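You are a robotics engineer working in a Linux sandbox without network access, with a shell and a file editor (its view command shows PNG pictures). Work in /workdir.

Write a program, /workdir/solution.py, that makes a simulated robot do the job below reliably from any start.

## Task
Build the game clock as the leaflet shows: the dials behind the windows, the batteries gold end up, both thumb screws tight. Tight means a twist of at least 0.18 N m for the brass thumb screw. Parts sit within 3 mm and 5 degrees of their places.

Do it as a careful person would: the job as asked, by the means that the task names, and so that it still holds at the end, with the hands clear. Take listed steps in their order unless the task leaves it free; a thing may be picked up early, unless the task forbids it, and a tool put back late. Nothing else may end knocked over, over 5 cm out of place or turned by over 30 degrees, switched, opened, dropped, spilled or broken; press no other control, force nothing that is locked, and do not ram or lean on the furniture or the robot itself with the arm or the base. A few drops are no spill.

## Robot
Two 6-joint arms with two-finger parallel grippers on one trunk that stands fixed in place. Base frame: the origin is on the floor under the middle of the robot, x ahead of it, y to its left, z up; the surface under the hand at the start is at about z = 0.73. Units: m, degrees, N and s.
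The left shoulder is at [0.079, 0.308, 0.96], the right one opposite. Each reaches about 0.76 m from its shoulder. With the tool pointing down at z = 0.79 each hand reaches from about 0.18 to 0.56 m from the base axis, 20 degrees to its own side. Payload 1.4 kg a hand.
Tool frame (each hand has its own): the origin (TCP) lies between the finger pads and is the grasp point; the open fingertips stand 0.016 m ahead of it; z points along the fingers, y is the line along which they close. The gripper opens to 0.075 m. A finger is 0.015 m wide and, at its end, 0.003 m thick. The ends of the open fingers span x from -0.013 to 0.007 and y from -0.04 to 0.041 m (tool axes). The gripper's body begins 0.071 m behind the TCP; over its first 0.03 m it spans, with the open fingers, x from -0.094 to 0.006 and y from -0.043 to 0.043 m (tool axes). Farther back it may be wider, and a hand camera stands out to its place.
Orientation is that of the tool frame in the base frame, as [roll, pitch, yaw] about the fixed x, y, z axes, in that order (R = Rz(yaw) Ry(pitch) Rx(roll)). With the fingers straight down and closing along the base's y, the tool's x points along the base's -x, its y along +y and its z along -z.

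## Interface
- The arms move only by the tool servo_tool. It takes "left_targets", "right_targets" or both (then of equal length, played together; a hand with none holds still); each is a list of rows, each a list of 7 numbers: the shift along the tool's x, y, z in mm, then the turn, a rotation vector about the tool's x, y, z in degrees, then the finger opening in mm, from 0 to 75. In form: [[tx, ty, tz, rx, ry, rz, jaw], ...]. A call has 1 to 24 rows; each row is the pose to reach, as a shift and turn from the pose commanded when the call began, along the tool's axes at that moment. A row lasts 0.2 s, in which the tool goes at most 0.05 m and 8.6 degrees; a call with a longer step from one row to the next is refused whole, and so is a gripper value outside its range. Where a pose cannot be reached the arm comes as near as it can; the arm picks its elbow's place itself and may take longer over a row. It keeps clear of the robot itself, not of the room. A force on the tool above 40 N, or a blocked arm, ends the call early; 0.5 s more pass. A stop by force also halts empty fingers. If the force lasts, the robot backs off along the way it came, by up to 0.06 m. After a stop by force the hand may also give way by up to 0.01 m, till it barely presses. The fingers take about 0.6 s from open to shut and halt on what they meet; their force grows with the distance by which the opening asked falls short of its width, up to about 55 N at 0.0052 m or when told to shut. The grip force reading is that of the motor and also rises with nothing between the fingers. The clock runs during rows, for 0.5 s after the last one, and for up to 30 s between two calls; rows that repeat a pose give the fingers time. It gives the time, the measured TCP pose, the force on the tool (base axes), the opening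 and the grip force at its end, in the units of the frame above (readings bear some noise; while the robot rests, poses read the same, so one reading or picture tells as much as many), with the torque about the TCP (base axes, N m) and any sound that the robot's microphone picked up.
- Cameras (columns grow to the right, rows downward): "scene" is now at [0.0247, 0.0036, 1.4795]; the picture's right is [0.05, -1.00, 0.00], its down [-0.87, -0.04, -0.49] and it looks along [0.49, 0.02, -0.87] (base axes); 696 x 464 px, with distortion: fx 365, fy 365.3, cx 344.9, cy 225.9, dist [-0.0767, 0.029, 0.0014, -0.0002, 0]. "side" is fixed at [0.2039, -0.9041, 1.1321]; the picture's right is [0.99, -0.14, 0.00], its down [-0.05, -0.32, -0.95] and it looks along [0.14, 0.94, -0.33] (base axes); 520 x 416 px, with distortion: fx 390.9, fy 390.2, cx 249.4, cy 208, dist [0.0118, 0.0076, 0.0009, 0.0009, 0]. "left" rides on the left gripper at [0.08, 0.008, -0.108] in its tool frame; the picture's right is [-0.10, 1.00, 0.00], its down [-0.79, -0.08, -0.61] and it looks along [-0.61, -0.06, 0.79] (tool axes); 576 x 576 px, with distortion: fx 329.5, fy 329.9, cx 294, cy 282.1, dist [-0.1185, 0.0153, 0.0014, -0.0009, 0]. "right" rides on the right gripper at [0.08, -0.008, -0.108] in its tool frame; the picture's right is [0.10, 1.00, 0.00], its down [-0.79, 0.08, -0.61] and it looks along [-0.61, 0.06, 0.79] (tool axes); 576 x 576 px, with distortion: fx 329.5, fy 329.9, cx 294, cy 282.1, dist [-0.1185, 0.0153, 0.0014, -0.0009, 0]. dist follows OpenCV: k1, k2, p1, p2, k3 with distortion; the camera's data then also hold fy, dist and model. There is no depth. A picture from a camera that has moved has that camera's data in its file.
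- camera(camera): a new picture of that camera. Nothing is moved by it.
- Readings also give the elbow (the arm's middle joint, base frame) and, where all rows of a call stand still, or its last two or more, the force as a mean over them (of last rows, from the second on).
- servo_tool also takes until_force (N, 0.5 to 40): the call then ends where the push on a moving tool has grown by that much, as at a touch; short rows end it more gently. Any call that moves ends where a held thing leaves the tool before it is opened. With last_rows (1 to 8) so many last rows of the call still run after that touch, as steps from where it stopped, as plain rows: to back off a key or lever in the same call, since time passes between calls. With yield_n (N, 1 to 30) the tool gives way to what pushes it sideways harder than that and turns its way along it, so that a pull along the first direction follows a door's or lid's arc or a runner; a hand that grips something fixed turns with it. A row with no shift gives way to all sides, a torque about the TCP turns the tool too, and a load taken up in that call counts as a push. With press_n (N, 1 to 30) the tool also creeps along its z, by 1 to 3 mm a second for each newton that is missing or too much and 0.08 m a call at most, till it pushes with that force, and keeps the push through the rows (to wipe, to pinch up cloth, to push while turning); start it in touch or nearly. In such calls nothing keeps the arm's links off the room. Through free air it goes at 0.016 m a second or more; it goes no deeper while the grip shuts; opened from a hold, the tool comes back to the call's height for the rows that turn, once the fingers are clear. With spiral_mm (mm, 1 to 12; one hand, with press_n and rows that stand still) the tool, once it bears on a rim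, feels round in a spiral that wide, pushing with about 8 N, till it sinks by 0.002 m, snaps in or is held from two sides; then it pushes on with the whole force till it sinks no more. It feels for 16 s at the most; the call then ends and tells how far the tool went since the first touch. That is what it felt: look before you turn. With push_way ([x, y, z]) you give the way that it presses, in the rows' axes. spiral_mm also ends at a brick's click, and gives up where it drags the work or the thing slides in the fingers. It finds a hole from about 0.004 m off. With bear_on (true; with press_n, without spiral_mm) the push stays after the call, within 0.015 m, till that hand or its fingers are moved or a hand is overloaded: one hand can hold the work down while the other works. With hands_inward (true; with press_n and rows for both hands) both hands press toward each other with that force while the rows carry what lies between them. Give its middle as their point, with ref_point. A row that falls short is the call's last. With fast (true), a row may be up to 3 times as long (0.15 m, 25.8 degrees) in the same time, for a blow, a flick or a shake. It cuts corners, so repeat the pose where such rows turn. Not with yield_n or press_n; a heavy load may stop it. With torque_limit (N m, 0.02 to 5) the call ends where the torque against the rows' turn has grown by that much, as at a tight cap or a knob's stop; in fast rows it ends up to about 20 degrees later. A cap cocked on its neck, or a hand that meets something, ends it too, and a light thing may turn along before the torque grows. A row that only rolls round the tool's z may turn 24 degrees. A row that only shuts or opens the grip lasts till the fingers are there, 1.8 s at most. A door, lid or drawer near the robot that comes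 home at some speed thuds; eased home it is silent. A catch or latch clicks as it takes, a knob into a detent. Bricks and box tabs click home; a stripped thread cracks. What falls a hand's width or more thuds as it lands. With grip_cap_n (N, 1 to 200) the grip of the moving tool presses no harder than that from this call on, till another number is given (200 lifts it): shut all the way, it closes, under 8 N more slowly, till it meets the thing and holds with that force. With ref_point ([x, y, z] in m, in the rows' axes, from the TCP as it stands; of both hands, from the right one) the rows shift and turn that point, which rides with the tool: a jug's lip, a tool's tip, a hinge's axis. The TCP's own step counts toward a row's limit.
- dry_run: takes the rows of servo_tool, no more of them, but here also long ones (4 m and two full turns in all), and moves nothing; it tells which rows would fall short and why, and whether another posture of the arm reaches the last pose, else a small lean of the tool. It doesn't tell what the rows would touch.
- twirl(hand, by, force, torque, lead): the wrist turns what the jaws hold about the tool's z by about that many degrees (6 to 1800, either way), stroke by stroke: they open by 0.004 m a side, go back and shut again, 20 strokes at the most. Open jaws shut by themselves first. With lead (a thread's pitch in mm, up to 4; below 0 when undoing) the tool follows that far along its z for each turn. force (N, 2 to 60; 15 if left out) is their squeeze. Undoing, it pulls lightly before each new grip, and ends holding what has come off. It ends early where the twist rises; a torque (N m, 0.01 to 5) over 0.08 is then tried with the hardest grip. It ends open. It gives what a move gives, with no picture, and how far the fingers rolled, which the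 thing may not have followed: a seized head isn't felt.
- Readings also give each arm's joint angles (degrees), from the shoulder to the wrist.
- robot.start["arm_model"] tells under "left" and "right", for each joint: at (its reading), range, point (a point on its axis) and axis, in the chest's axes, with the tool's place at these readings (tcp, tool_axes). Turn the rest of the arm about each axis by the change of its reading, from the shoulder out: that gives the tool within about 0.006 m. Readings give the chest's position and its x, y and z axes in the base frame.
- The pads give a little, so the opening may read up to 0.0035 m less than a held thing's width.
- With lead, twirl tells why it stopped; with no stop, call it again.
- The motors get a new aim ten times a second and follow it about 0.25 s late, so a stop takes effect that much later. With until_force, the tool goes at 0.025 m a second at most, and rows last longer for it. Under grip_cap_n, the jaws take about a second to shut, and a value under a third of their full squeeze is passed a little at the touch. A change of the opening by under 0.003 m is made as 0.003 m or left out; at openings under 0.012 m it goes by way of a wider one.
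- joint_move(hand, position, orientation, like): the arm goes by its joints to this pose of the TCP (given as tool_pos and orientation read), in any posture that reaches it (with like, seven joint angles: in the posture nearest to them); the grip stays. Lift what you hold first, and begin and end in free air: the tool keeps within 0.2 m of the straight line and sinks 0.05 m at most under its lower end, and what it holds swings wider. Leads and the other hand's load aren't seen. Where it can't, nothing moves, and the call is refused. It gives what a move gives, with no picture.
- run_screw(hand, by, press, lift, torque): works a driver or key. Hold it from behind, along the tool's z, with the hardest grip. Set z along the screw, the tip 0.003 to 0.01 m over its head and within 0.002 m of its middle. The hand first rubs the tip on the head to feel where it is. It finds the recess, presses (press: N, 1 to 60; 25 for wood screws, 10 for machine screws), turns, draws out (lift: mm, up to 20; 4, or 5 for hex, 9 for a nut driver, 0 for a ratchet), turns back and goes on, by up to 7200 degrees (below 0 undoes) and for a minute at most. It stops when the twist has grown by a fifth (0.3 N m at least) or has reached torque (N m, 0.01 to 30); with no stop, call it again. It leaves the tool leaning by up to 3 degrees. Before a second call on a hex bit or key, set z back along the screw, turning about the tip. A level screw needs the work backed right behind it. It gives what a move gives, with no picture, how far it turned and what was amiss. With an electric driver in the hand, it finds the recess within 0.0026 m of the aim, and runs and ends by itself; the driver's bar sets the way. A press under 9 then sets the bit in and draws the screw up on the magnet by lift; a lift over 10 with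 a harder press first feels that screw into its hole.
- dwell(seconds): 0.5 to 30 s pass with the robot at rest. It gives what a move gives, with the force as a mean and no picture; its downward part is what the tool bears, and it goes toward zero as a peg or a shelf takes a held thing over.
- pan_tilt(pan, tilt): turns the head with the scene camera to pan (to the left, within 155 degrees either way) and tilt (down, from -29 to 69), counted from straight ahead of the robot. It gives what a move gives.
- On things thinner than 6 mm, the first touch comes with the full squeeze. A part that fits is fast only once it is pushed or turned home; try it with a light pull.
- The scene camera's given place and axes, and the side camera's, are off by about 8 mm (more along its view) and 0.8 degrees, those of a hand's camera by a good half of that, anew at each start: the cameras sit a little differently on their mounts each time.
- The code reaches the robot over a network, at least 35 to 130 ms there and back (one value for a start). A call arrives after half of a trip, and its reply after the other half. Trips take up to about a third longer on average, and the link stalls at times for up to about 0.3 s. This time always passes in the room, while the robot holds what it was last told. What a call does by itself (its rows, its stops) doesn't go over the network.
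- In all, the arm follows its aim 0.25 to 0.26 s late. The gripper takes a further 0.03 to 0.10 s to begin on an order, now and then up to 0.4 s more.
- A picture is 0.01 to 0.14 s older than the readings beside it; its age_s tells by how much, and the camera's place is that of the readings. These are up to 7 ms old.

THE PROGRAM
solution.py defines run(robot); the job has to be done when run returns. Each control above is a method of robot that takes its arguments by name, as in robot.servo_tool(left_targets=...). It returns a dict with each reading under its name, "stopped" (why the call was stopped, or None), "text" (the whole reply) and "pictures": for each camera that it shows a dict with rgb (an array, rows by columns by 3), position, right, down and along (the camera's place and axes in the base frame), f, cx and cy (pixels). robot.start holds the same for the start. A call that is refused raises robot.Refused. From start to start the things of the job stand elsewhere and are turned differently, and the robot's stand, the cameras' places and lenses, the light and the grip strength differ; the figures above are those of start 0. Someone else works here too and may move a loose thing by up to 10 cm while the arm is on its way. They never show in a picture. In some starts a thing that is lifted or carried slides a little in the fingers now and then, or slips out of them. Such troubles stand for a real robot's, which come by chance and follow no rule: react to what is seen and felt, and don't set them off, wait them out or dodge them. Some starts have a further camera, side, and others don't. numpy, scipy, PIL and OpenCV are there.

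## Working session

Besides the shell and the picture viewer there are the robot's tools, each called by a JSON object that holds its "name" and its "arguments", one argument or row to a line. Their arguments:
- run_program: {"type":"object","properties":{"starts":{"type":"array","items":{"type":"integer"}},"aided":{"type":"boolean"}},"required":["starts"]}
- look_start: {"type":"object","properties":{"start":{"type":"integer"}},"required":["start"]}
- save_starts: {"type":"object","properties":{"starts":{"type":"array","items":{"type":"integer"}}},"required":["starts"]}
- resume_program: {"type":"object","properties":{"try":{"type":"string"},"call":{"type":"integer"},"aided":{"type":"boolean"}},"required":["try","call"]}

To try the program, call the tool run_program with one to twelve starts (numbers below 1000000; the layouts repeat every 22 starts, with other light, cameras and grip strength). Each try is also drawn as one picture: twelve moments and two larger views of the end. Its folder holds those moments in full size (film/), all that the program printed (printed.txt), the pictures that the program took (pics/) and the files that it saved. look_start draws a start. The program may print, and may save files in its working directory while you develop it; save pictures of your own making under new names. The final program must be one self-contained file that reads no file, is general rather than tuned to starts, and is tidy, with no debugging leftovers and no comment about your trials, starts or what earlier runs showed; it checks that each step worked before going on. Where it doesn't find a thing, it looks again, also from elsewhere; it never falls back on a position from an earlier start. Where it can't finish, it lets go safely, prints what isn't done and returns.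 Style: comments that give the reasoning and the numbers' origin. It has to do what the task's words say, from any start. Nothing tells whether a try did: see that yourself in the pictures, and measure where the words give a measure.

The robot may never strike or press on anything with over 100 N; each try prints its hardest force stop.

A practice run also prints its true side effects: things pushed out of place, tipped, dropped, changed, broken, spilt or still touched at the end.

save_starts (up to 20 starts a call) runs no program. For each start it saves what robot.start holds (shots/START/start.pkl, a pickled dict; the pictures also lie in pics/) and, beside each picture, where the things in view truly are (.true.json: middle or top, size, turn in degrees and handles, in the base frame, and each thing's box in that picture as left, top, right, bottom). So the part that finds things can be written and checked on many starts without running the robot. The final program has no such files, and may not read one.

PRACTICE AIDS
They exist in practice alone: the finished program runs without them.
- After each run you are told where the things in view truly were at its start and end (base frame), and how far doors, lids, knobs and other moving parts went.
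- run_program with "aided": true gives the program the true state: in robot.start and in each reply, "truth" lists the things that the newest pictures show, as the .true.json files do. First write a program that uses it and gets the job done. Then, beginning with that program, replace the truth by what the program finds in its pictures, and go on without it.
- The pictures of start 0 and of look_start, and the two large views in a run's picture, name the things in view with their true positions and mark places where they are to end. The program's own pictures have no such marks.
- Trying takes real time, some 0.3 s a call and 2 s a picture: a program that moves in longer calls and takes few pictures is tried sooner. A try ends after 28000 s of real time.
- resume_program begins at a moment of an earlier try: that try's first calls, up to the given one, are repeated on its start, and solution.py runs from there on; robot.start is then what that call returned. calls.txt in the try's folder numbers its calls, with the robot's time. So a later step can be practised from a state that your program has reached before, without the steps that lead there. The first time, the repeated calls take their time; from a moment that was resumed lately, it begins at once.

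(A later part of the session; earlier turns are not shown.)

```bash
cd /workdir; cat src/40_vision.py src/45_arm.py
```

```text
# --------------------------------------------------------------------------------- vision

# Edges are sought in these mixtures of R, G and B; brightness counts little, since shadows
# change it too.
MIX = np.array([[1, -0.5, -0.5], [0, 0.87, -0.87], [0.2, 0.2, 0.2]], np.float32)
PAINT_MIX = np.array(list(PAINT.values())) @ MIX.T

# Typical looks of each colour in light, in shade and (brass) when it mirrors the table:
# log(R / G), log(B / G) and log(G / the table's G), each channel raised by 8 against noise.
LOOKS = {"table": ((-0.75, 0, 0), (-0.5, 0, 0.3), (-0.75, -0.03, -0.7), (-0.38, 0, 0.3)),
         "wood": ((0.5, -0.5, -0.6), (0.33, -0.3, -0.3), (0.5, -0.35, -1.3), (0.25, -0.3, -1.0)),
         "pine": ((0.08, -0.25, 0.6), (0.05, -0.35, -0.1), (0.05, -0.18, 0.7)),
         "brass": ((0.25, -1.2, 0.2), (0.2, -0.7, 0.5), (0.1, -1.2, -0.6), (-0.25, -0.9, -0.8)),
         "orange": ((0.75, -1.0, -0.2), (0.62, -0.55, 0.1)),
         "red": ((1.25, -0.05, -0.7), (0.8, 0, -0.2)),
         "blue": ((-0.8, 0.8, -0.8), (-0.6, 0.5, -1.1)),
         "dark": ((0, 0.05, -0.9), (0, 0, -1.7), (-0.25, 0, -1.3), (-0.05, 0.03, -0.25)),
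         "white": ((0, 0, 0.8), (-0.08, 0, 0.45))}


def colour_table():
    """The nearest look for each cell of a grid over the three logarithms (16 steps a unit)."""
    looks = np.array(sum(LOOKS.values(), ()))
    names = np.array([COLOURS.index(name) for name in LOOKS for _ in LOOKS[name]], np.uint8)
    ticks = np.arange(-40, 40) / 16
    return np.array([names[norm((grid([red], ticks, ticks)[:, None] - looks) * (1, 1, 0.3)).argmin(1)]
                     for red in ticks]).reshape(80, 80, 80)


def agreement():
    """What a label (column) says for a surface of a colour (row): 1 for it, below 0 against."""
    table = np.full((len(COLOURS), UNSEEN + 1), -1.0, np.float32)
    table[:, COLOURS.index("table")], table[:, UNSEEN] = -1.5, 0
    np.fill_diagonal(table, 1)
    for colour, label, value in (("wood", "dark", 0), ("wood", "orange", 0.3), ("wood", "pine", -0.3),
                                 ("pine", "white", 0.3), ("white", "pine", 0), ("orange", "wood", 0),
                                 ("brass", "wood", 0), ("brass", "pine", 0), ("brass", "dark", 0),
                                 ("blue", "dark", 0), ("dark", "wood", -0.3), ("dark", "table", -0.5),
                                 ("hole", "dark", 1), ("hole", "wood", 0), ("thread", "white", 2),
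                                 ("thread", "dark", 1), ("thread", "pine", 1), ("thread", "brass", 0)):
        table[COLOURS.index(colour), COLOURS.index(label)] = value
    table[[COLOURS.index(colour) for colour in ("steel", "glass", "slot", "bezel")]] = 0
    return table


LABELS, AGREE = colour_table(), agreement()


class Lens:
    def __init__(self, picture):
        self.f = np.array([picture["f"], picture["fy"]])
        self.centre = np.array([picture["cx"], picture["cy"]])
        self.dist = np.array(picture["dist"], float)
        self.size = np.array(picture["rgb"].shape[1::-1])

    def project(self, points):
        """Pixels of points in the camera's axes; those behind it land far outside."""
        depth = np.maximum(points[..., 2], 5 * MM)
        x, y = points[..., 0] / depth, points[..., 1] / depth
        k1, k2, p1, p2, k3 = self.dist
        r = np.minimum(x * x + y * y, 4)
        gain = 1 + r * (k1 + r * (k2 + r * k3))
        seen = np.stack([x * gain + 2 * p1 * x * y + p2 * (r + 2 * x * x),
                         y * gain + 2 * p2 * x * y + p1 * (r + 2 * y * y)], -1)
        return np.where(depth[..., None] > 5 * MM, np.clip(seen, -3, 3), -3) * self.f + self.centre

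    def rays(self, pixels):
        K = np.array([[self.f[0], 0, self.centre[0]], [0, self.f[1], self.centre[1]], Z])
        flat = cv2.undistortPointsIter(np.asarray(pixels, float).reshape(-1, 1, 2), K, self.dist,
                                       None, None, (cv2.TERM_CRITERIA_COUNT, 15, 0))
        return np.c_[flat[:, 0], np.ones(len(flat))]


def lookup(image, pixels):
    """An image's values at pixels; its border stands for everything outside."""
    u = np.clip(pixels[..., 0] + 0.5, 0, image.shape[1] - 1).astype(int)
    v = np.clip(pixels[..., 1] + 0.5, 0, image.shape[0] - 1).astype(int)
    return image[v, u]


def cast(scene, rays):
    """Casts camera rays at (shape, pose) pairs; what they miss is taken for table."""
    depth, colour, face = np.full(len(rays), 9.0), np.zeros(len(rays), int), np.zeros(len(rays), int)
    ways = unit(rays)
    for shape, T in scene:
        middle = apply(T, shape.middle)
        near = np.flatnonzero(norm(middle - ways * (ways @ middle)[:, None]) < shape.radius)
        if len(near):
            found = shape.cast(inv(T)[:3, 3], rays[near] @ T[:3, :3])
            first = found[0] < depth[near]
            depth[near[first]], colour[near[first]], face[near[first]] = (a[first] for a in found)
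    return depth, colour, face


class View:
    """One picture, with its colours sorted out and the robot's own hand masked."""

    def __init__(self, picture, lens, exposure):
        self.lens = lens
        rgb = cv2.GaussianBlur(picture["rgb"].astype(np.float32), (0, 0), 0.7)
        # The grey gripper body fills the bottom middle of every picture: the white reference.
        height, width = rgb.shape[:2]
        grey = rgb[-height // 10:, 2 * width // 5:3 * width // 5].mean((0, 1))
        rgb *= grey[1] / grey
        log = np.log(rgb + 8)
        red, blue = log[..., 0] - log[..., 1], log[..., 2] - log[..., 1]
        teal = rgb[::4, ::4, 1][(red[::4, ::4] < -0.45) & (np.abs(blue[::4, ::4]) < 0.2)]
        self.exposure = float(np.median(teal)) if len(teal) > 800 else exposure
        self.features = rgb @ MIX.T * np.float32(PAINT["table"][1] / self.exposure)
        cells = (np.clip(a * 16 + 40.5, 0, 79).astype(np.uint8)
                 for a in (red, blue, log[..., 1] - np.float32(np.log(self.exposure + 8))))
        self.light = cv2.dilate(self.features[..., 2], np.ones((5, 5)))
        self.colours = LABELS[tuple(cells)]
        self.labels = self.colours

    def hide(self, mask):
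        self.labels = np.where(mask, np.uint8(UNSEEN), self.colours)

    def marks(self, shape, T, others):
        """The edges of a shape at pose T that should show, among the other things.

        Returns points on them, the direction across each and the step of colour that way. A
        crease within one colour has a step of unknown sign, and so has mirroring steel.
        """
        pixel = norm(apply(T, shape.middle)) / self.lens.f[0]
        piece, spot, way = shape.edges(inv(T)[:3, 3], pixel * np.clip(shape.radius / pixel / 25, 3, 8))
        points = shape.place(piece, spot)
        seen = apply(T, points)
        keep = np.flatnonzero(lookup(self.labels, self.lens.project(seen)) != UNSEEN)
        seen = seen[keep]
        across = unit(np.cross(seen, way[keep] @ T[:3, :3].T))
        ray, aside = seen / seen[:, 2:], across * 1.3 / self.lens.f[0]
        found = cast([(shape, T)] + others, np.vstack([ray, ray - aside, ray + aside]))
        depth, colour, face = (a.reshape(3, -1) for a in found)
        plain = colour[1] == colour[2]
        shows = ~plain | (face[1] != face[2]) | (np.abs(depth[1] - depth[2]) > 8 * MM)
        shows &= depth[0] > seen[:, 2] - 0.6 * MM
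        step = PAINT_MIX[colour[2]] - PAINT_MIX[colour[1]] * ~plain[:, None]
        plain |= (colour[1:] == COLOURS.index("steel")).any(0)
        keep = keep[shows]
        self.dev = piece[keep], spot[keep]  # DEV
        return points[keep], across[shows] @ T[:3, :3], step[shows], plain[shows]

    def slopes(self, T, points, across):
        """Where marks fall, their normals there, and how far a small motion moves them."""
        seen = apply(T, points)
        pixels = self.lens.project(seen)
        by_axis = (self.lens.project(seen[:, None] + T[:3, :3].T * 1e-5) - pixels[:, None]) / 1e-5
        along = np.einsum("nk,nkp->np", np.cross(across, seen @ T[:3, :3]), by_axis)
        normals = unit(along[:, ::-1] * (1, -1))
        normals *= np.sign(np.einsum("nk,nkp,np->n", across, by_axis, normals))[:, None]
        slope = np.einsum("nkp,np->nk", by_axis, normals)
        return pixels, normals, np.c_[slope, np.cross(points, slope)]

    def crossings(self, pixels, normals, step, plain, reach):
        """Edges of the right colour step along each normal: offsets and strengths (0 to 1)."""
        offsets = np.arange(-reach - 1.5, reach + 1.6, 0.5)
        profile = 0
        for aside in (-1.2, 0, 1.2):
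            at = (pixels + aside * normals[:, ::-1] * (1, -1))[:, None] + offsets[:, None] * normals[:, None]
            profile = profile + cv2.remap(self.features, at.astype(np.float32), None, cv2.INTER_LINEAR,
                                          borderMode=cv2.BORDER_REPLICATE) / 3
        rise = np.einsum("nsk,nk->ns", profile[:, 4:] - profile[:, :-4], unit(step))
        rise[plain] = np.abs(rise[plain])
        before, here, after = rise[:, :-2], rise[:, 1:-1], rise[:, 2:]
        # Steps under 2 are grain; a third of the expected step counts in full.
        full = np.clip(norm(step) / 3, 6, 18)[:, None]
        strength = np.clip((here - 2) / full, 0, 1) * (here >= before) * (here > after)
        fine = 0.25 * np.clip((before - after) / np.minimum(before - 2 * here + after, -1e-6), -1, 1)
        return offsets[3:-3] + fine, strength

    def search(self, T, marks, prior, rng):
        """The motion within the prior that lays the most marks on edges (cross-entropy search)."""
        points, across, step, plain = (m[::len(m) // 200 + 1] for m in marks)
        pixels, normals, J = self.slopes(T, points, across)
        doubt = np.sqrt(np.einsum("ni,ij,nj->n", J, prior, J).mean())
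        if doubt < 0.6:
            return np.zeros(6)
        reach = int(min(3.5 * doubt + 2, 45))
        strength = self.crossings(pixels, normals, step, plain, reach)[1] * np.where(plain, 0.4, 1)[:, None]
        root = np.linalg.cholesky(prior)
        J, mean, scatter = J @ root, np.zeros(6), np.eye(6) * 1.5
        for _ in range(6):
            blur = max(0.35 * np.sqrt(np.einsum("ni,ij,nj->n", J, scatter, J).mean()), 0.7)
            bell = np.exp(-0.5 * (np.arange(-int(6 * blur), int(6 * blur) + 1) / (2 * blur)) ** 2)
            near = np.minimum(cv2.filter2D(strength, -1, bell[None], borderType=cv2.BORDER_CONSTANT), 1)
            tries = np.vstack([mean, rng.multivariate_normal(mean, scatter, 400)])
            column = np.clip((tries @ J.T + reach) * 2 + 0.5, 0, near.shape[1] - 1).astype(int)
            score = 60 * near[np.arange(len(J)), column].mean(1) - 0.5 * norm(tries) ** 2
            best = tries[np.argsort(-score)[:24]]
            mean, scatter = best[:8].mean(0), np.cov(best.T) + 0.05 * scatter
        return root @ mean

    def align(self, marker, T, prior, rng):
        """Fits a pose near T (with this covariance) to the edges that marker(pose) names.

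        Returns the motion from T, the edges' information on it (matrix, vector) and the share
        of the clear edges that were found; None if too little of the thing shows.
        """
        marks = marker(T)
        if len(marks[0]) < 10:
            return None
        motion = self.search(T, marks, prior, rng)
        if motion.any():
            marks = marker(T @ nudge(motion))
        points, across, step, plain = marks
        # An edge has to show if its colours differ well, unless it lies in deep shade.
        lit = lookup(self.light, self.lens.project(apply(T @ nudge(motion), points))) > 17
        clear = ~plain & (norm(step) > 25) & lit
        if clear.sum() < 8:
            return None
        stiffness = np.linalg.inv(prior)
        for reach, soft in ((4, 1.5), (3, 1.0), (2, 0.7), (2, 0.5), (2, 0.5)):
            pixels, normals, J = self.slopes(T @ nudge(motion), points, across)
            offsets, strength = self.crossings(pixels, normals, step, plain, reach)
            pick = np.arange(len(J)), (strength * np.exp(-(offsets / reach) ** 2)).argmax(1)
            offsets, strength = offsets[pick], strength[pick]
            # A mark is good to 0.7 px. Beyond 60 marks, more of them share the same errors.
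            weight = strength * np.where(plain, 0.4, 1) / (1 + (offsets / soft) ** 2)
            weight /= 0.7 ** 2 * max(1, weight.sum() / 60)
            matrix = J.T @ (J * weight[:, None])
            vector = J.T @ (weight * offsets) + matrix @ motion
            motion = np.linalg.solve(matrix + stiffness, vector)
        self.fit = pixels, normals, offsets, strength, marks  # DEV
        # A long thing that has slid along itself misses only its ends, so the direction in
        # which the fewest edges are found counts as much as all the others.
        found = (strength > 0.3) & (np.abs(offsets) < 1.2) & clear
        A, B = (normals[m].T @ normals[m] + 1.5 * np.eye(2) for m in (clear, found))
        return motion, matrix, vector, (found.sum() / clear.sum() + np.linalg.eigvals(np.linalg.solve(A, B)).real.min()) / 2

    def match(self, shape, T, labels):
        """The area (px) of a shape at poses T whose colours agree with the labels, less that
        of the colours that don't. Only faces turned away are taken as hidden."""
        seen = apply(T, shape.skin)
        facing = np.maximum(-np.sum(seen * (shape.normal @ np.swapaxes(T[..., :3, :3], -1, -2)), -1), 0)
        area = shape.area * facing * self.lens.f.prod() / norm(seen) ** 3
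        return np.sum(area * AGREE[shape.tint, lookup(labels, self.lens.project(seen))], -1)

    def outline(self, shape, T, margin):
        """A mask of all that a shape covers, grown by a margin (px)."""
        mask = np.zeros(self.labels.shape, np.uint8)
        seen = apply(T, shape.body)
        if seen[:, 2].max() > 0.02:
            hull = cv2.convexHull(self.lens.project(seen[seen[:, 2] > 0.02]).round().astype(np.int32))
            cv2.fillConvexPoly(mask, hull, 1)
            cv2.polylines(mask, [hull], True, 1, 2 * margin + 1)
        return mask > 0

    def check(self, shape, T, others):
        """Compares the picture's colours with a shape at pose T.

        Returns how well they agree on its visible part (up to 1), how much of its main colour
        lies unexplained just outside it (as a share of that part), and that part's share.
        """
        pixels = self.lens.project(apply(T, shape.body))
        low, high = np.clip([pixels.min(0), pixels.max(0)], -0.3 * self.lens.size, 1.3 * self.lens.size)
        step = max((high - low).max() / 44, 0.7)
        ticks = [np.arange(a - 5 * step, b + 5 * step, step) for a, b in zip(low, high)]
        pixels = grid(*ticks)
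        rays, label = self.lens.rays(pixels), lookup(self.labels, pixels)
        (depth, colour, _), behind = cast([(shape, T)], rays), cast(others, rays)[0]
        covers = (depth < 9).reshape(len(ticks[0]), -1).astype(np.uint8)
        shows = (depth < behind + MM) & (depth < 9) & (label != UNSEEN)
        telling = shows & AGREE[colour].any(1)
        if not telling.any():
            return 1, 0, shows.sum() / (covers.sum() + 1)
        fringe = (cv2.dilate(covers, np.ones((11, 11))) > cv2.dilate(covers, np.ones((3, 3)))).ravel()
        spill = fringe & (behind >= 9) & (label == shape.colour[0])
        return AGREE[colour, label][telling].mean(), spill.sum() / telling.sum(), shows.sum() / covers.sum()

    def guess(self, kind, rest, blob, labels, camera, rng):
        """The places and turns on the table at which a kind, lying so, best explains a blob:
        (score, pose) of the best, and of the best that is turned clearly otherwise."""
        shape = SHAPES[kind]
        sign = next(COLOURS.index(colour) for colour, kinds in SIGNS.items() if kind in kinds)
        key = apply(rest, shape.skin[shape.tint == sign].mean(0))
        way = camera[:3, :3] @ self.lens.rays(blob.mean(0))[0]
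        spot = camera[:3, 3] + way * (TABLE + key[2] - camera[2, 3]) / min(way[2], -0.05)
        size = np.r_[[0.25 * shape.skin[shape.tint == sign].std(0).max() + MM] * 2, 0.2]
        # Each eighth of a turn has its own search, so that no direction is lost early.
        sectors = 1 if kind in ROUND and abs(rest[2, 2]) > 0.99 else 8
        best = np.c_[np.tile(spot[:2], (sectors, 1)), np.arange(sectors) * np.pi / 4]
        for shrink in (1.8, 1.2, 0.7, 0.4, 0.2):
            tries = best[:, None] + rng.normal(0, size * shrink, (len(best), 14, 3)) * (np.arange(14) > 0)[:, None]
            poses = pose(about(Z, tries[..., 2]), tries * (1, 1, 0) + TABLE * Z) @ shifted(rest, -key * (1, 1, 0))
            score = self.match(shape, inv(camera) @ poses, labels)
            pick = np.arange(len(best)), score.argmax(1)
            best, poses, score = tries[pick], poses[pick], score[pick]
            if shrink == 1.2:
                best = best[np.argsort(-score)[:4]]
        first = score.argmax()
        period = 1 if kind in ROUND + ("movement", "case") else 2
        turned = np.flatnonzero(np.cos(period * (best[:, 2] - best[first, 2])) < 0.8)
        return [(score[i], poses[i]) for i in [first, *turned[np.argsort(-score[turned])[:1]]]]
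# ------------------------------------------------------------------------ model of an arm

# A finger in the tool frame (mm), measured with the other hand's camera. At each z: the x of
# its slanted far edge and its thickness; the edge near the camera runs straight along z.
FINGER = np.array([(16, -6, 2.5), (0, -18, 4.5), (-12, -27, 7), (-35, -44, 14.5), (-59, -62, 25),
                   (-75, -85, 25)]) * MM
FINGER_NEAR = 6.5 * MM


def finger(z):
    return (np.interp(-z, -FINGER[:, 0], FINGER[:, k]) for k in (1, 2))


class Arm:
    """Where an arm truly is, from its readings and from the errors found so far.

    The errors come in six groups of six. For each joint: a fixed offset, sag in proportion
    to the hand's lever, play that falls to the side of the last motion, and a drift that
    takes up the rest and is forgotten as the arm moves on. Then the small displacements of
    the arm's base and of the camera on its mount.
    """
    # The pitch and the lean of the wrist give the most: about 2 degrees for 0.3 m of lever.
    USUAL = np.array([[0] * 6, (0, 0.3, 0.1, 2.0, 2.4, 0), (-0.15, 0, 0, 0, -0.03, 0)] + [[0] * 6] * 3) * DEG
    DOUBT = np.r_[np.array([0.8, 0.8, 0.8, 2, 2, 2, 0.01, 0.3, 0.3, 0.7, 0.9, 1.5,
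                            0.08, 0.05, 0.05, 0.08, 0.1, 0.1, 0.12, 0.12, 0.12, 0.2, 0.2, 0.2]) * DEG,
                  np.sqrt(np.diag(spread(1, (0.15, 0.15, 0.01)))), np.sqrt(np.diag(spread(5, 0.5)))]

    def __init__(self, name, slot, start):
        self.name, self.slots = name, slice(slot, slot + 36)
        points = np.add(start["arm_model"][name]["point"], start["chest position"])
        self.base = pose(p=np.round((*points[0, :2], points[1, 2]), 3))
        self.errors, self.side, self.q = self.USUAL.copy(), np.zeros(6), None
        self.read(start)
        picture = start["pictures"][name]
        axes = Rotation.from_matrix(np.c_[picture["right"], picture["down"], picture["along"]])
        self.mount = inv(chain(self.base, self.q)[-1]) @ pose(axes.as_matrix(), picture["position"])
        self.lens, self.exposure, self.gauged = Lens(picture), PAINT["table"][1], []

    def read(self, reply):
        """Takes the motors' angles from the tool's pose, which is given more finely than they."""
        R = Rotation.from_euler("xyz", reply[self.name + "_orientation"], degrees=True).as_matrix()
        q = solve(self.base, pose(R, reply[self.name + "_tool_pos"]))
        if np.isnan(q).any():
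            mirror = -1 if self.name == "left" else 1
            q = (np.delete(reply[self.name + "_joint angles"], 2) - (0, 0, 90, 90, 90, 0)) * DEG
            q *= (mirror, 1, 1, 1, -mirror, -mirror)
        self.q, self.width = q, max(reply[self.name + "_width"], 0)

    def lever(self, q):
        frames = chain(self.base, q)
        return levers(frames, apply(frames[-1], (-0.04, 0, -0.1)), -Z / 0.3)

    def bend(self, q, side):
        offset, sag, play, drift = self.errors[:4]
        return offset + sag * self.lever(q) + play * side + drift

    def frames(self, q=None, side=0):
        """The true frames at these motor angles, or as the arm stands."""
        if q is None:
            q, side = self.q, self.side
        return chain(self.base @ nudge(self.errors[4]), q + self.bend(q, side))

    def tool(self, q=None, side=0):
        return self.frames(q, side)[-1]

    def angles(self, tool, side=0):
        """The motor angles that bring the tool to these true poses."""
        q = solve(self.base @ nudge(self.errors[4]), tool)
        known = np.nan_to_num(q)
        return q - self.bend(known - self.errors[0], side)

    def eye(self):
        return self.mount @ nudge(self.errors[5])

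    def camera(self):
        return self.tool() @ self.eye()

    def sway(self, camera=False):
        """The motion of the tool or the camera, in base axes, for each of the errors."""
        J = jacobian(self.frames())
        return np.hstack([J, J * self.lever(self.q), J * self.side, J, adjoint(self.base),
                          adjoint(self.camera()) * camera])

    def mask(self, width, margin):
        """The pixels that the hand covers; below the fingers' roots nothing is of use."""
        mask = np.zeros(self.lens.size[::-1], np.uint8)
        for side in (-1, 1):
            rings = [[(x, side * (width / 2 + y), z) for x in (far, FINGER_NEAR) for y in (0, thick)]
                     for z, far, thick in FINGER[:5]]
            rings = self.lens.project(apply(inv(self.eye()), np.array(rings))).round().astype(np.int32)
            for pair in zip(rings, rings[1:]):
                hull = cv2.convexHull(np.vstack(pair))
                cv2.fillConvexPoly(mask, hull, 1)
                cv2.polylines(mask, [hull], True, 1, 2 * margin + 1)
        root = self.lens.project(apply(inv(self.eye()), (FINGER_NEAR, 0, FINGER[4, 0])))
        mask[int(root[1]) - 15:] = mask[:3] = mask[:, :3] = mask[:, -3:] = 1
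        return mask > 0

    def finger_marks(self, T):
        """The outline of the fingertips, as marks for View.align; T is the tool in the camera."""
        z = np.linspace(14, -10, 13) * MM
        far, thick = finger(z)
        points, across = [], []
        for side in (-1, 1):
            outer = np.c_[0 * z + FINGER_NEAR, side * (self.width / 2 + thick), z]
            inner = np.c_[far, 0 * z + side * self.width / 2, z]
            tip = np.array([FINGER_NEAR, side * (self.width / 2 + FINGER[0, 2] / 2), FINGER[0, 0]])
            lines = [(outer, side * Y), (tip + np.outer(np.linspace(-0.4, 0.4, 5), Y * MM), Z)]
            for line, outward in lines + [(inner, -side * Y)] * (self.width > 0.03):
                way = unit(np.cross(line - inv(T)[:3, 3], np.gradient(line, axis=0)))
                points.append(line)
                across.append(way * np.sign(way @ outward)[:, None])
        points = np.vstack(points)
        step = PAINT_MIX[COLOURS.index("table")] - PAINT_MIX[COLOURS.index("dark")]
        return points, np.vstack(across), step + 0 * points, np.zeros(len(points), bool)
```

```bash
cd /workdir; cat src/50_world.py src/55_ground.py
```

```text
# ---------------------------------------------------------------------------------- world

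class Thing:
    """A part or a holder. Its pose counts from its parent: the base, an arm's tool or a thing."""

    def __init__(self, kind, slot, local):
        self.kind, self.shape, self.slots = kind, SHAPES[kind], slice(slot, slot + 6)
        self.local, self.parent = local, None
        self.belief = 0  # grows with each sighting, falls when it is missed in plain view
        self.facing = 0  # evidence that it is not turned end for end
        self.seen = -1  # the number of the last picture that showed it
        self.hidden = False  # the last picture could not tell

    def pose(self):
        if self.parent is None:
            return self.local
        return (self.parent.tool() if isinstance(self.parent, Arm) else self.parent.pose()) @ self.local

    def root(self):
        """The arm that carries it, by itself or on something else; None if it stands."""
        return self.parent.root() if isinstance(self.parent, Thing) else self.parent

    def middle(self):
        return apply(self.pose(), self.shape.middle)


class Fit:
    """A shape fitted to a picture, with its pose in the camera; see View.align and View.check."""

    def __init__(self, *results):
        self.motion, self.matrix, self.vector, self.support, self.agree, self.spill, self.share = results
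        self.pose = self.score = None


# Scores of fits run up to 1: one that needs no second thought, one that will do for a new
# thing, and one that will do for a thing where it was expected.
SURE, FRESH, GOOD = 0.8, 0.72, 0.62
UNIQUE = ("case", "top", "pane holder")
HALF_TURN = pose(about(Z, np.pi))


class World:
    """All that is known: a Kalman filter over the arms' errors and the things' poses."""
    ROOM = 40  # things, with some to spare for false ones

    def __init__(self, start):
        self.arms = [Arm("left", 0, start), Arm("right", 36, start)]
        self.things, self.pictures = [], 0
        self.P = np.diag(np.r_[Arm.DOUBT, Arm.DOUBT, np.zeros(6 * self.ROOM)] ** 2)
        self.ground, self.rng = Ground(self.arms), np.random.default_rng(0)

    # -- the filter

    def sway(self, owner, camera=False):
        """The motion of a tool, a camera or a thing, in base axes, for each error."""
        M = np.zeros((6, len(self.P)))
        if isinstance(owner, Arm):
            M[:, owner.slots] = owner.sway(camera)
        elif owner is not None:
            M = self.sway(owner.parent)
            M[:, owner.slots] += adjoint(owner.pose())
        return M

    def update(self, H, matrix, vector):
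        """Takes in information (matrix, vector) on the motion H @ errors."""
        PH = self.P @ H.T
        gain = PH @ np.linalg.inv(np.eye(len(H)) + matrix @ H @ PH)
        change = gain @ vector
        self.P -= gain @ matrix @ PH.T
        self.P = (self.P + self.P.T) / 2
        for arm in self.arms:
            arm.errors += change[arm.slots].reshape(6, 6)
        for thing in self.things:
            thing.local = thing.local @ nudge(change[thing.slots])

    def moved(self, arm, travel):
        """Forgets an arm's drift after so much joint travel; it holds for about 30 degrees."""
        keep = np.exp(-travel / (30 * DEG))
        drift = np.arange(18, 24) + arm.slots.start
        arm.errors[3] *= keep
        self.P[drift] *= keep
        self.P[:, drift] *= keep
        self.P[drift, drift] += (1 - keep ** 2) * Arm.DOUBT[18:24] ** 2

    def unsettle(self, thing, covariance, frame=None):
        """Adds doubt about a thing's pose: a motion in this frame, or about its middle."""
        A = adjoint(inv(thing.pose()) @ (pose(p=thing.middle()) if frame is None else frame))
        self.P[thing.slots, thing.slots] += A @ covariance @ A.T

    def attach(self, thing, parent):
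        """Gives a thing a new parent where it is, and carries the errors over."""
        T = thing.pose()
        H = adjoint(inv(T)) @ (self.sway(thing) - self.sway(parent))
        self.P[thing.slots] = H @ self.P
        self.P[:, thing.slots] = self.P @ H.T
        thing.parent, thing.local = parent, np.eye(4)
        thing.local = inv(thing.pose()) @ T

    def reset(self, thing, T, covariance, parent=None, frame=None):
        """Starts a thing's estimate anew at pose T."""
        thing.parent, thing.local = parent, np.eye(4)
        thing.local = inv(thing.pose()) @ T
        self.P[thing.slots] = self.P[:, thing.slots] = 0
        self.unsettle(thing, covariance, frame)

    def add(self, kind, T, covariance, parent=None):
        used = {thing.slots.start for thing in self.things}
        thing = Thing(kind, min(set(range(72, len(self.P), 6)) - used), T)
        self.things.append(thing)
        self.reset(thing, T, covariance, parent)
        return thing

    def forget(self, thing):
        for child in self.children(thing):
            self.forget(child)
        self.things.remove(thing)

    def children(self, parent):
        return [thing for thing in self.things if thing.parent is parent]

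    def named(self, *kinds):
        return sorted((t for t in self.things if t.kind in kinds), key=lambda t: -t.belief)

    def obstacles(self, *without):
        """(shape, pose) of everything that is not in a hand."""
        return [(t.shape, t.pose()) for t in self.things if t.root() not in without + tuple(self.arms)
                and t not in without and t.parent not in without]

    # -- pictures

    def scene(self, arm, without=None):
        """What can hide something from an arm's camera, in that camera's axes."""
        back = inv(arm.camera())
        return [(t.shape, back @ t.pose()) for t in self.things if t is not without and t.kind != "pane"]

    def other_arm(self, arm):
        """The pixels that the other arm covers in this arm's picture."""
        other = next(a for a in self.arms if a is not arm)
        frames = other.frames()
        centres, radii = arm_spheres(frames)
        seen = apply(inv(arm.camera()), np.vstack([apply(frames[-1], hand_points(other.width)), centres]))
        mask, pixels = np.zeros(arm.lens.size[::-1], np.uint8), arm.lens.project(seen)
        sizes = (np.r_[HAND_RADII, radii] + 3 * MM) * arm.lens.f[0] / np.maximum(seen[:, 2], 0.02)
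        for pixel, size in zip(pixels[seen[:, 2] > 0.02], sizes[seen[:, 2] > 0.02]):
            cv2.circle(mask, pixel.round().astype(int).tolist(), int(size) + 1, 1, -1)
        return mask > 0

    def gauge(self, arm, view):
        """Finds the camera's place on its mount from the fingertips, when table is behind them."""
        T = inv(arm.eye())
        if sum(abs(width - arm.width) < 0.02 for width in arm.gauged) >= 2 or self.children(arm):
            return
        pixels = arm.lens.project(apply(T, arm.finger_marks(T)[0]))
        behind = lookup(view.colours, pixels[:, None] + grid((-20, 0, 20), (-25, -10)))
        if np.mean(behind == COLOURS.index("table")) < 0.65 or \
                np.mean(np.isin(behind, (COLOURS.index("table"), COLOURS.index("dark")))) < 0.97:
            return
        H = adjoint(inv(arm.tool())) @ (self.sway(arm) - self.sway(arm, True))
        found = view.align(arm.finger_marks, T, H @ self.P @ H.T + spread(0.05, 0.02), self.rng)
        if found and found[3] > 0.8:
            self.update(H, *found[1:3])
            arm.gauged.append(arm.width)

    def trial(self, arm, view, shape, T, prior, others):
        """Fits a shape near pose T (base frame) to a picture. None if the picture can't tell."""
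        T = inv(arm.camera()) @ T
        found = view.align(lambda at: view.marks(shape, at, others), T, prior, self.rng)
        if found is None:
            return None
        fit = Fit(*found, *view.check(shape, T @ nudge(found[0]), others))
        fit.pose = T @ nudge(fit.motion)
        fit.score = fit.support - 2 * max(fit.spill - 0.02, 0) - max(0.55 - fit.agree, 0)
        fit.score -= max(fit.motion @ np.linalg.solve(prior, fit.motion) - 20, 0) / 40
        return fit

    def relation(self, arm, thing):
        """The motion of a thing against an arm's camera, in its own axes, for each error."""
        return adjoint(inv(thing.pose())) @ (self.sway(thing) - self.sway(arm, True))

    def sight(self, arm, view, thing, extra=0):
        H = self.relation(arm, thing)
        others = self.scene(arm, thing)
        fit = self.trial(arm, view, thing.shape, thing.pose(), H @ self.P @ H.T + spread(0.05, 0.02) + extra, others)
        self.note(arm, view, thing.kind, fit, "old")  # DEV
        return fit

    def accept(self, arm, thing, fit):
        """Takes in a fit's edges, unless they contradict what has been learnt since it began."""
        H, now = self.relation(arm, thing), gap(thing.pose(), arm.camera() @ fit.pose)
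        vector = fit.vector + fit.matrix @ (now - fit.motion)
        prior = H @ self.P @ H.T + spread(0.05, 0.02)
        motion = np.linalg.solve(fit.matrix + np.linalg.inv(prior), vector)
        if motion @ np.linalg.solve(prior, motion) + (motion - now) @ fit.matrix @ (motion - now) > 40:
            return False
        self.update(H, fit.matrix, vector)
        thing.seen, thing.belief = self.pictures, min(thing.belief + 1, 4)
        return True

    def turn_over(self, arm, view, case):
        """The case fits its outline either way round; its windows and wells tell which is right."""
        others = self.scene(arm, case)
        for sign, turned in ((1, np.eye(4)), (-1, HALF_TURN)):
            T = inv(arm.camera()) @ case.pose() @ turned
            points, across, step, plain = view.marks(case.shape, T, others)
            x, y, z = points.T / MM
            # The windows' rims, and the wells and the edge of the block that they are in.
            own = (y < -36.5) | (np.abs(z - 74) < 0.5) & (y > 5) & (y < 28) & (np.abs(x) > 12)
            if own.any():
                pixels, normals, _ = view.slopes(T, points[own], across[own])
                strength = view.crossings(pixels, normals, step[own], plain[own], 1.5)[1].max(1)
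                case.facing += sign * np.sum(strength - 0.25) / 20
        if case.facing < 0:
            case.facing *= -1
            self.flip(case)

    def slacks(self, kind, T):
        """The doubts about a new thing's pose, each with its handicap. It lies flat on the
        table, or else it leans or stands on another thing that it touches."""
        tilt = 2 if kind == "screw" else 0.3 if kind in ROUND else 0.1
        yield 0, spread((30, 30, 0.15 + tilt / 5), (tilt, tilt, 10))
        points = apply(T, SHAPES[kind].body)
        if kind in ROUND + ("rocker",) and any(
                t.shape.distance(apply(inv(t.pose()), points)).min() < 3 * MM
                for t in self.children(None) if t.kind != kind and t.shape.radius > 0.05):
            yield 0.12, spread((30, 30, 6), (12, 12, 10))

    def unexplained(self, arm, view, margin=3):
        """A picture's labels without the things that are known to be there."""
        labels = view.labels.copy()
        for thing in self.things:
            if thing.kind != "pane" and (thing.seen == self.pictures or thing.root() or thing.hidden):
                labels[view.outline(thing.shape, inv(arm.camera()) @ thing.pose(), margin)] = UNSEEN
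        return labels

    def blobs(self, arm, labels, colour):
        """The pixels of each patch of a colour that has a part's size and stands on the table."""
        mask = cv2.morphologyEx((labels == COLOURS.index(colour)).astype(np.uint8), cv2.MORPH_OPEN, np.ones((2, 2)))
        count, blobs, boxes, _ = cv2.connectedComponentsWithStats(mask)
        for i in 1 + np.argsort(-boxes[1:count, 4])[:10]:
            left, top, width, height, area = boxes[i]
            window = np.s_[max(top - 6, 0):top + height + 6, max(left - 6, 0):left + width + 6]
            inside = (blobs[window] == i).astype(np.uint8)
            rim = labels[window][cv2.dilate(inside, np.ones((11, 11))) > cv2.dilate(inside, np.ones((5, 5)))]
            # Pictures of the parts on the leaflet have white all round; a tab has its movement.
            ground = np.isin(rim, [COLOURS.index(c) for c in ("table", "dark")[:1 + (colour == "red")]])
            blob = np.argwhere(inside)[:, ::-1] + (window[1].start, window[0].start)
            way = arm.camera()[:3, :3] @ arm.lens.rays(blob.mean(0))[0]
            depth = (TABLE + 0.03 - arm.camera()[2, 3]) / min(way[2], -1e-3)
            size = area * (depth / arm.lens.f[0] / MM) ** 2
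            if area >= 14 and ground.mean() > 0.12 and depth * norm(way) < 0.75 and \
                    SIZES[colour][0] < size < SIZES[colour][1]:
                yield blob

    def discover(self, arm, view, colour, doubtful):
        """Tries the kinds that this colour stands for on each blob that nothing explains.

        doubtful: the fits of known things that were only fair; a new guess has to beat them.
        """
        labels = self.unexplained(arm, view)
        for blob in self.blobs(arm, labels, colour):
            if np.mean(lookup(labels, blob) == UNSEEN) > 0.5:
                continue
            # The usual way of lying comes first, unless another fits clearly better.
            guesses = sorted(((score * (0.85 if n else 1), T, kind, n)
                              for kind in SIGNS[colour] for n, rest in enumerate(RESTING[kind])
                              for score, T in view.guess(kind, rest, blob, labels, arm.camera(), self.rng)),
                             key=lambda guess: -guess[0])
            best = None
            for score, T, kind, lie in guesses[:4]:
                if score < max(0.3 * len(blob), 0.7 * guesses[0][0]):
                    break
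                shape = SHAPES[kind]
                rivals = [t for t in self.children(None) if t.seen < self.pictures and t.kind in SIGNS[colour]
                          and norm(t.middle() - apply(T, shape.middle)) < 0.025 + 0.3 * shape.radius]
                others = [(t.shape, inv(arm.camera()) @ t.pose()) for t in self.things
                          if t.kind != "pane" and t not in rivals and t.parent not in rivals]
                for handicap, slack in self.slacks(kind, T):
                    fit = self.trial(arm, view, shape, T, self.pinned(arm, shape, T, slack), others)
                    self.note(arm, view, kind, fit, f"new{lie} {handicap}")  # DEV
                    if fit and fit.share > (0.75 if colour == "pine" else 0.4) and \
                            not self.collides(shape, arm.camera() @ fit.pose):
                        fit.score -= handicap + 0.08 * (lie > 0) + 0.3 * max(0.9 - fit.share, 0)
                        if best is None or fit.score > best[0].score:
                            best = fit, kind, T, slack, rivals
            if best and best[0].score > max([FRESH] + [doubtful[t].score + 0.05 for t in best[4] if t in doubtful]):
                thing = self.admit(arm, *best)
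                labels[view.outline(thing.shape, inv(arm.camera()) @ thing.pose(), 3)] = UNSEEN

    def pinned(self, arm, shape, T, slack):
        """The doubt about a guess, in its own axes: its blob fixes it across the line of sight."""
        middle, slots = apply(T, shape.middle), np.s_[arm.slots, arm.slots]
        A, H = adjoint(inv(T) @ pose(p=middle)), adjoint(inv(T)) @ arm.sway(True)
        sideways = adjoint(inv(pose(swing(Z, middle - arm.camera()[:3, 3]), middle)) @ T)[:2]
        sideways /= 2 * MM + 0.04 * shape.radius
        return np.linalg.inv(np.linalg.inv(A @ slack @ A.T + H @ self.P[slots] @ H.T) + sideways.T @ sideways)

    def collides(self, shape, T):
        inner = apply(T, shape.skin - shape.normal * 3 * MM)
        return any(np.mean(t.shape.distance(apply(inv(t.pose()), inner)) < 0) > 0.15
                   for t in self.things if t.seen == self.pictures)

    def admit(self, arm, fit, kind, T, slack, rivals):
        """Takes in a new sighting. If that kind is missed near by, it is the same thing, moved."""
        gone = [t for t in self.children(None) if t.seen < self.pictures and t.kind == kind and
                (kind in UNIQUE or not t.hidden) and norm(t.middle() - apply(T, SHAPES[kind].middle)) < 0.13]
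        thing = next((t for t in rivals + gone if t.kind == kind), None)
        if thing is None:
            if len(self.things) > self.ROOM - 3:
                self.forget(min(self.children(None), key=lambda t: t.belief))
            thing = self.add(kind, T, slack)
            if kind == "pane holder":
                # The pane stands 15 mm deep in the slot, which leaves it a little play.
                self.add("pane", shifted(T, 5 * MM * Z), spread((0.6, 0.6, 0.1), (0.8, 0.8, 0.2)), thing)
        else:
            backward = T[:3, 0] @ thing.pose()[:3, 0] < 0
            self.reset(thing, T, slack)
        self.accept(arm, thing, fit)
        if thing in rivals + gone and backward and kind in UNIQUE:
            self.flip(thing)
        for rival in rivals:
            if rival is not thing:
                self.forget(rival)
        return thing

    def flip(self, thing):
        """Turns a thing's estimate end for end."""
        A = adjoint(HALF_TURN)
        thing.local = thing.local @ HALF_TURN
        self.P[thing.slots] = A @ self.P[thing.slots]
        self.P[:, thing.slots] = self.P[:, thing.slots] @ A.T

    def digest(self, arm, picture):
        """Takes in a picture of an arm's camera, made where the arm now stands."""
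        self.pictures += 1
        view = View(picture, arm.lens, arm.exposure)
        arm.exposure = view.exposure
        self.gauge(arm, view)
        view.hide(arm.mask(arm.width, 3 if arm.gauged else 18) | self.other_arm(arm))
        # What shows whole and plainly fixes the camera first; the rest is then sought closely.
        doubtful = {}
        for share in (0.75, 0.15):
            for thing in sorted(self.things, key=lambda t: (t.kind == "pane", -t.shape.radius)):
                if thing.seen < self.pictures and (share > 0.5 or thing in doubtful):
                    fit = self.sight(arm, view, thing)
                    thing.hidden = fit is None or fit.share < 0.5
                    if fit and not (fit.share > share and fit.score > SURE and self.accept(arm, thing, fit)):
                        doubtful[thing] = fit
        for colour in SIGNS:
            self.discover(arm, view, colour, doubtful)
        for thing, fit in doubtful.items():
            if thing in self.things and thing.seen < self.pictures:
                if fit.share > 0.4 and fit.score > GOOD:
                    self.accept(arm, thing, fit)
                elif fit.share > 0.6 and fit.agree < 0.2:
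                    thing.belief -= 2
        for thing in self.named("case"):
            if thing.seen == self.pictures and not self.children(thing):
                self.turn_over(arm, view, thing)
        for thing in self.children(None):
            if thing.belief <= 0 and not (thing.kind == "case" and self.children(thing)):
                self.forget(thing)
        self.ground.record(self.unexplained(arm, view, 5), arm.lens, arm.camera(),
                           [t for t in self.children(None) if t.seen == self.pictures])
        return view

    def note(self, *a):  # DEV
        pass  # DEV
class Ground:
    """A map of the table in 1 cm cells: where its top was seen, and where something unknown."""
    CELL, CORNER, SIZE = 0.01, np.array([-0.2, -1.2]), (140, 240)

    def __init__(self, arms):
        cells = self.CORNER + grid(*map(np.arange, self.SIZE)) * self.CELL
        self.points = np.c_[cells, np.full(len(cells), TABLE)]
        self.reach = np.min([norm(cells - arm.base[:2, 3]) for arm in arms], 0).reshape(self.SIZE)
        self.bare, self.strange, self.under = np.zeros((3, *self.SIZE), np.uint8)
        # Where the arms stand at the start, and round their feet, there is no wall.
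        self.stood = np.zeros(self.SIZE, bool)
        for arm in arms:
            for centre, radius in [*zip(*arm_spheres(arm.frames())), (arm.base[:3, 3], 0.15),
                                   (arm.camera()[:3, 3], 0.02), (arm.tool()[:3, 3], 0.04)]:
                self.stood |= (norm(cells - centre[:2]) < radius + 0.02).reshape(self.SIZE)
        self.settle()

    def record(self, labels, lens, camera, things):
        """labels: a picture's, with the known things blanked. things: those just seen."""
        seen = apply(inv(camera), self.points)
        label = np.where(norm(seen) < 0.8, lookup(labels, lens.project(seen)), UNSEEN).reshape(self.SIZE)
        self.bare |= label == COLOURS.index("table")
        self.strange += (label != COLOURS.index("table")) & (label != UNSEEN) & (self.strange < 2)
        for thing in things:
            cells = (apply(thing.pose(), thing.shape.body)[:, 1::-1] - self.CORNER[::-1]) / self.CELL
            cv2.fillConvexPoly(self.under, cv2.convexHull(cells.round().astype(np.int32)), 1)
        self.settle()

    def settle(self):
        """Works out how far each cell lies inside the table, from walls and from the unknown.

        A room is convex, so there is no wall within the hull of all that is known to be free.
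        The leaflet stands behind the parts, 0.3 m high. So beyond the near half metre, a low
        hand keeps to where table or a part was seen, or to gaps in that under 9 cm wide.
        """
        def hull(mask):
            filled = np.zeros(self.SIZE, np.uint8)
            if mask.any():
                cv2.fillConvexPoly(filled, cv2.convexHull(cv2.findNonZero(mask)), 1)
            return filled

        def opened(mask, size):
            return cv2.morphologyEx(mask.astype(np.uint8), cv2.MORPH_OPEN, np.ones((size, size)))

        top, unknown = hull(opened(self.bare, 3)), 1 - (self.bare | self.under)
        tall = cv2.dilate(opened(unknown, 9), np.ones((5, 5))) & unknown & (self.reach > 0.52)
        self.inside, self.room, self.free, self.apart = (
            cv2.distanceTransform(a, cv2.DIST_L2, 5) * self.CELL - self.CELL
            for a in (top, hull(top | self.stood), 1 - tall, 1 - opened(unknown, 3)))

    def at(self, layer, points):
        return lookup(layer, (points[..., 1::-1] - self.CORNER[::-1]) / self.CELL)
```

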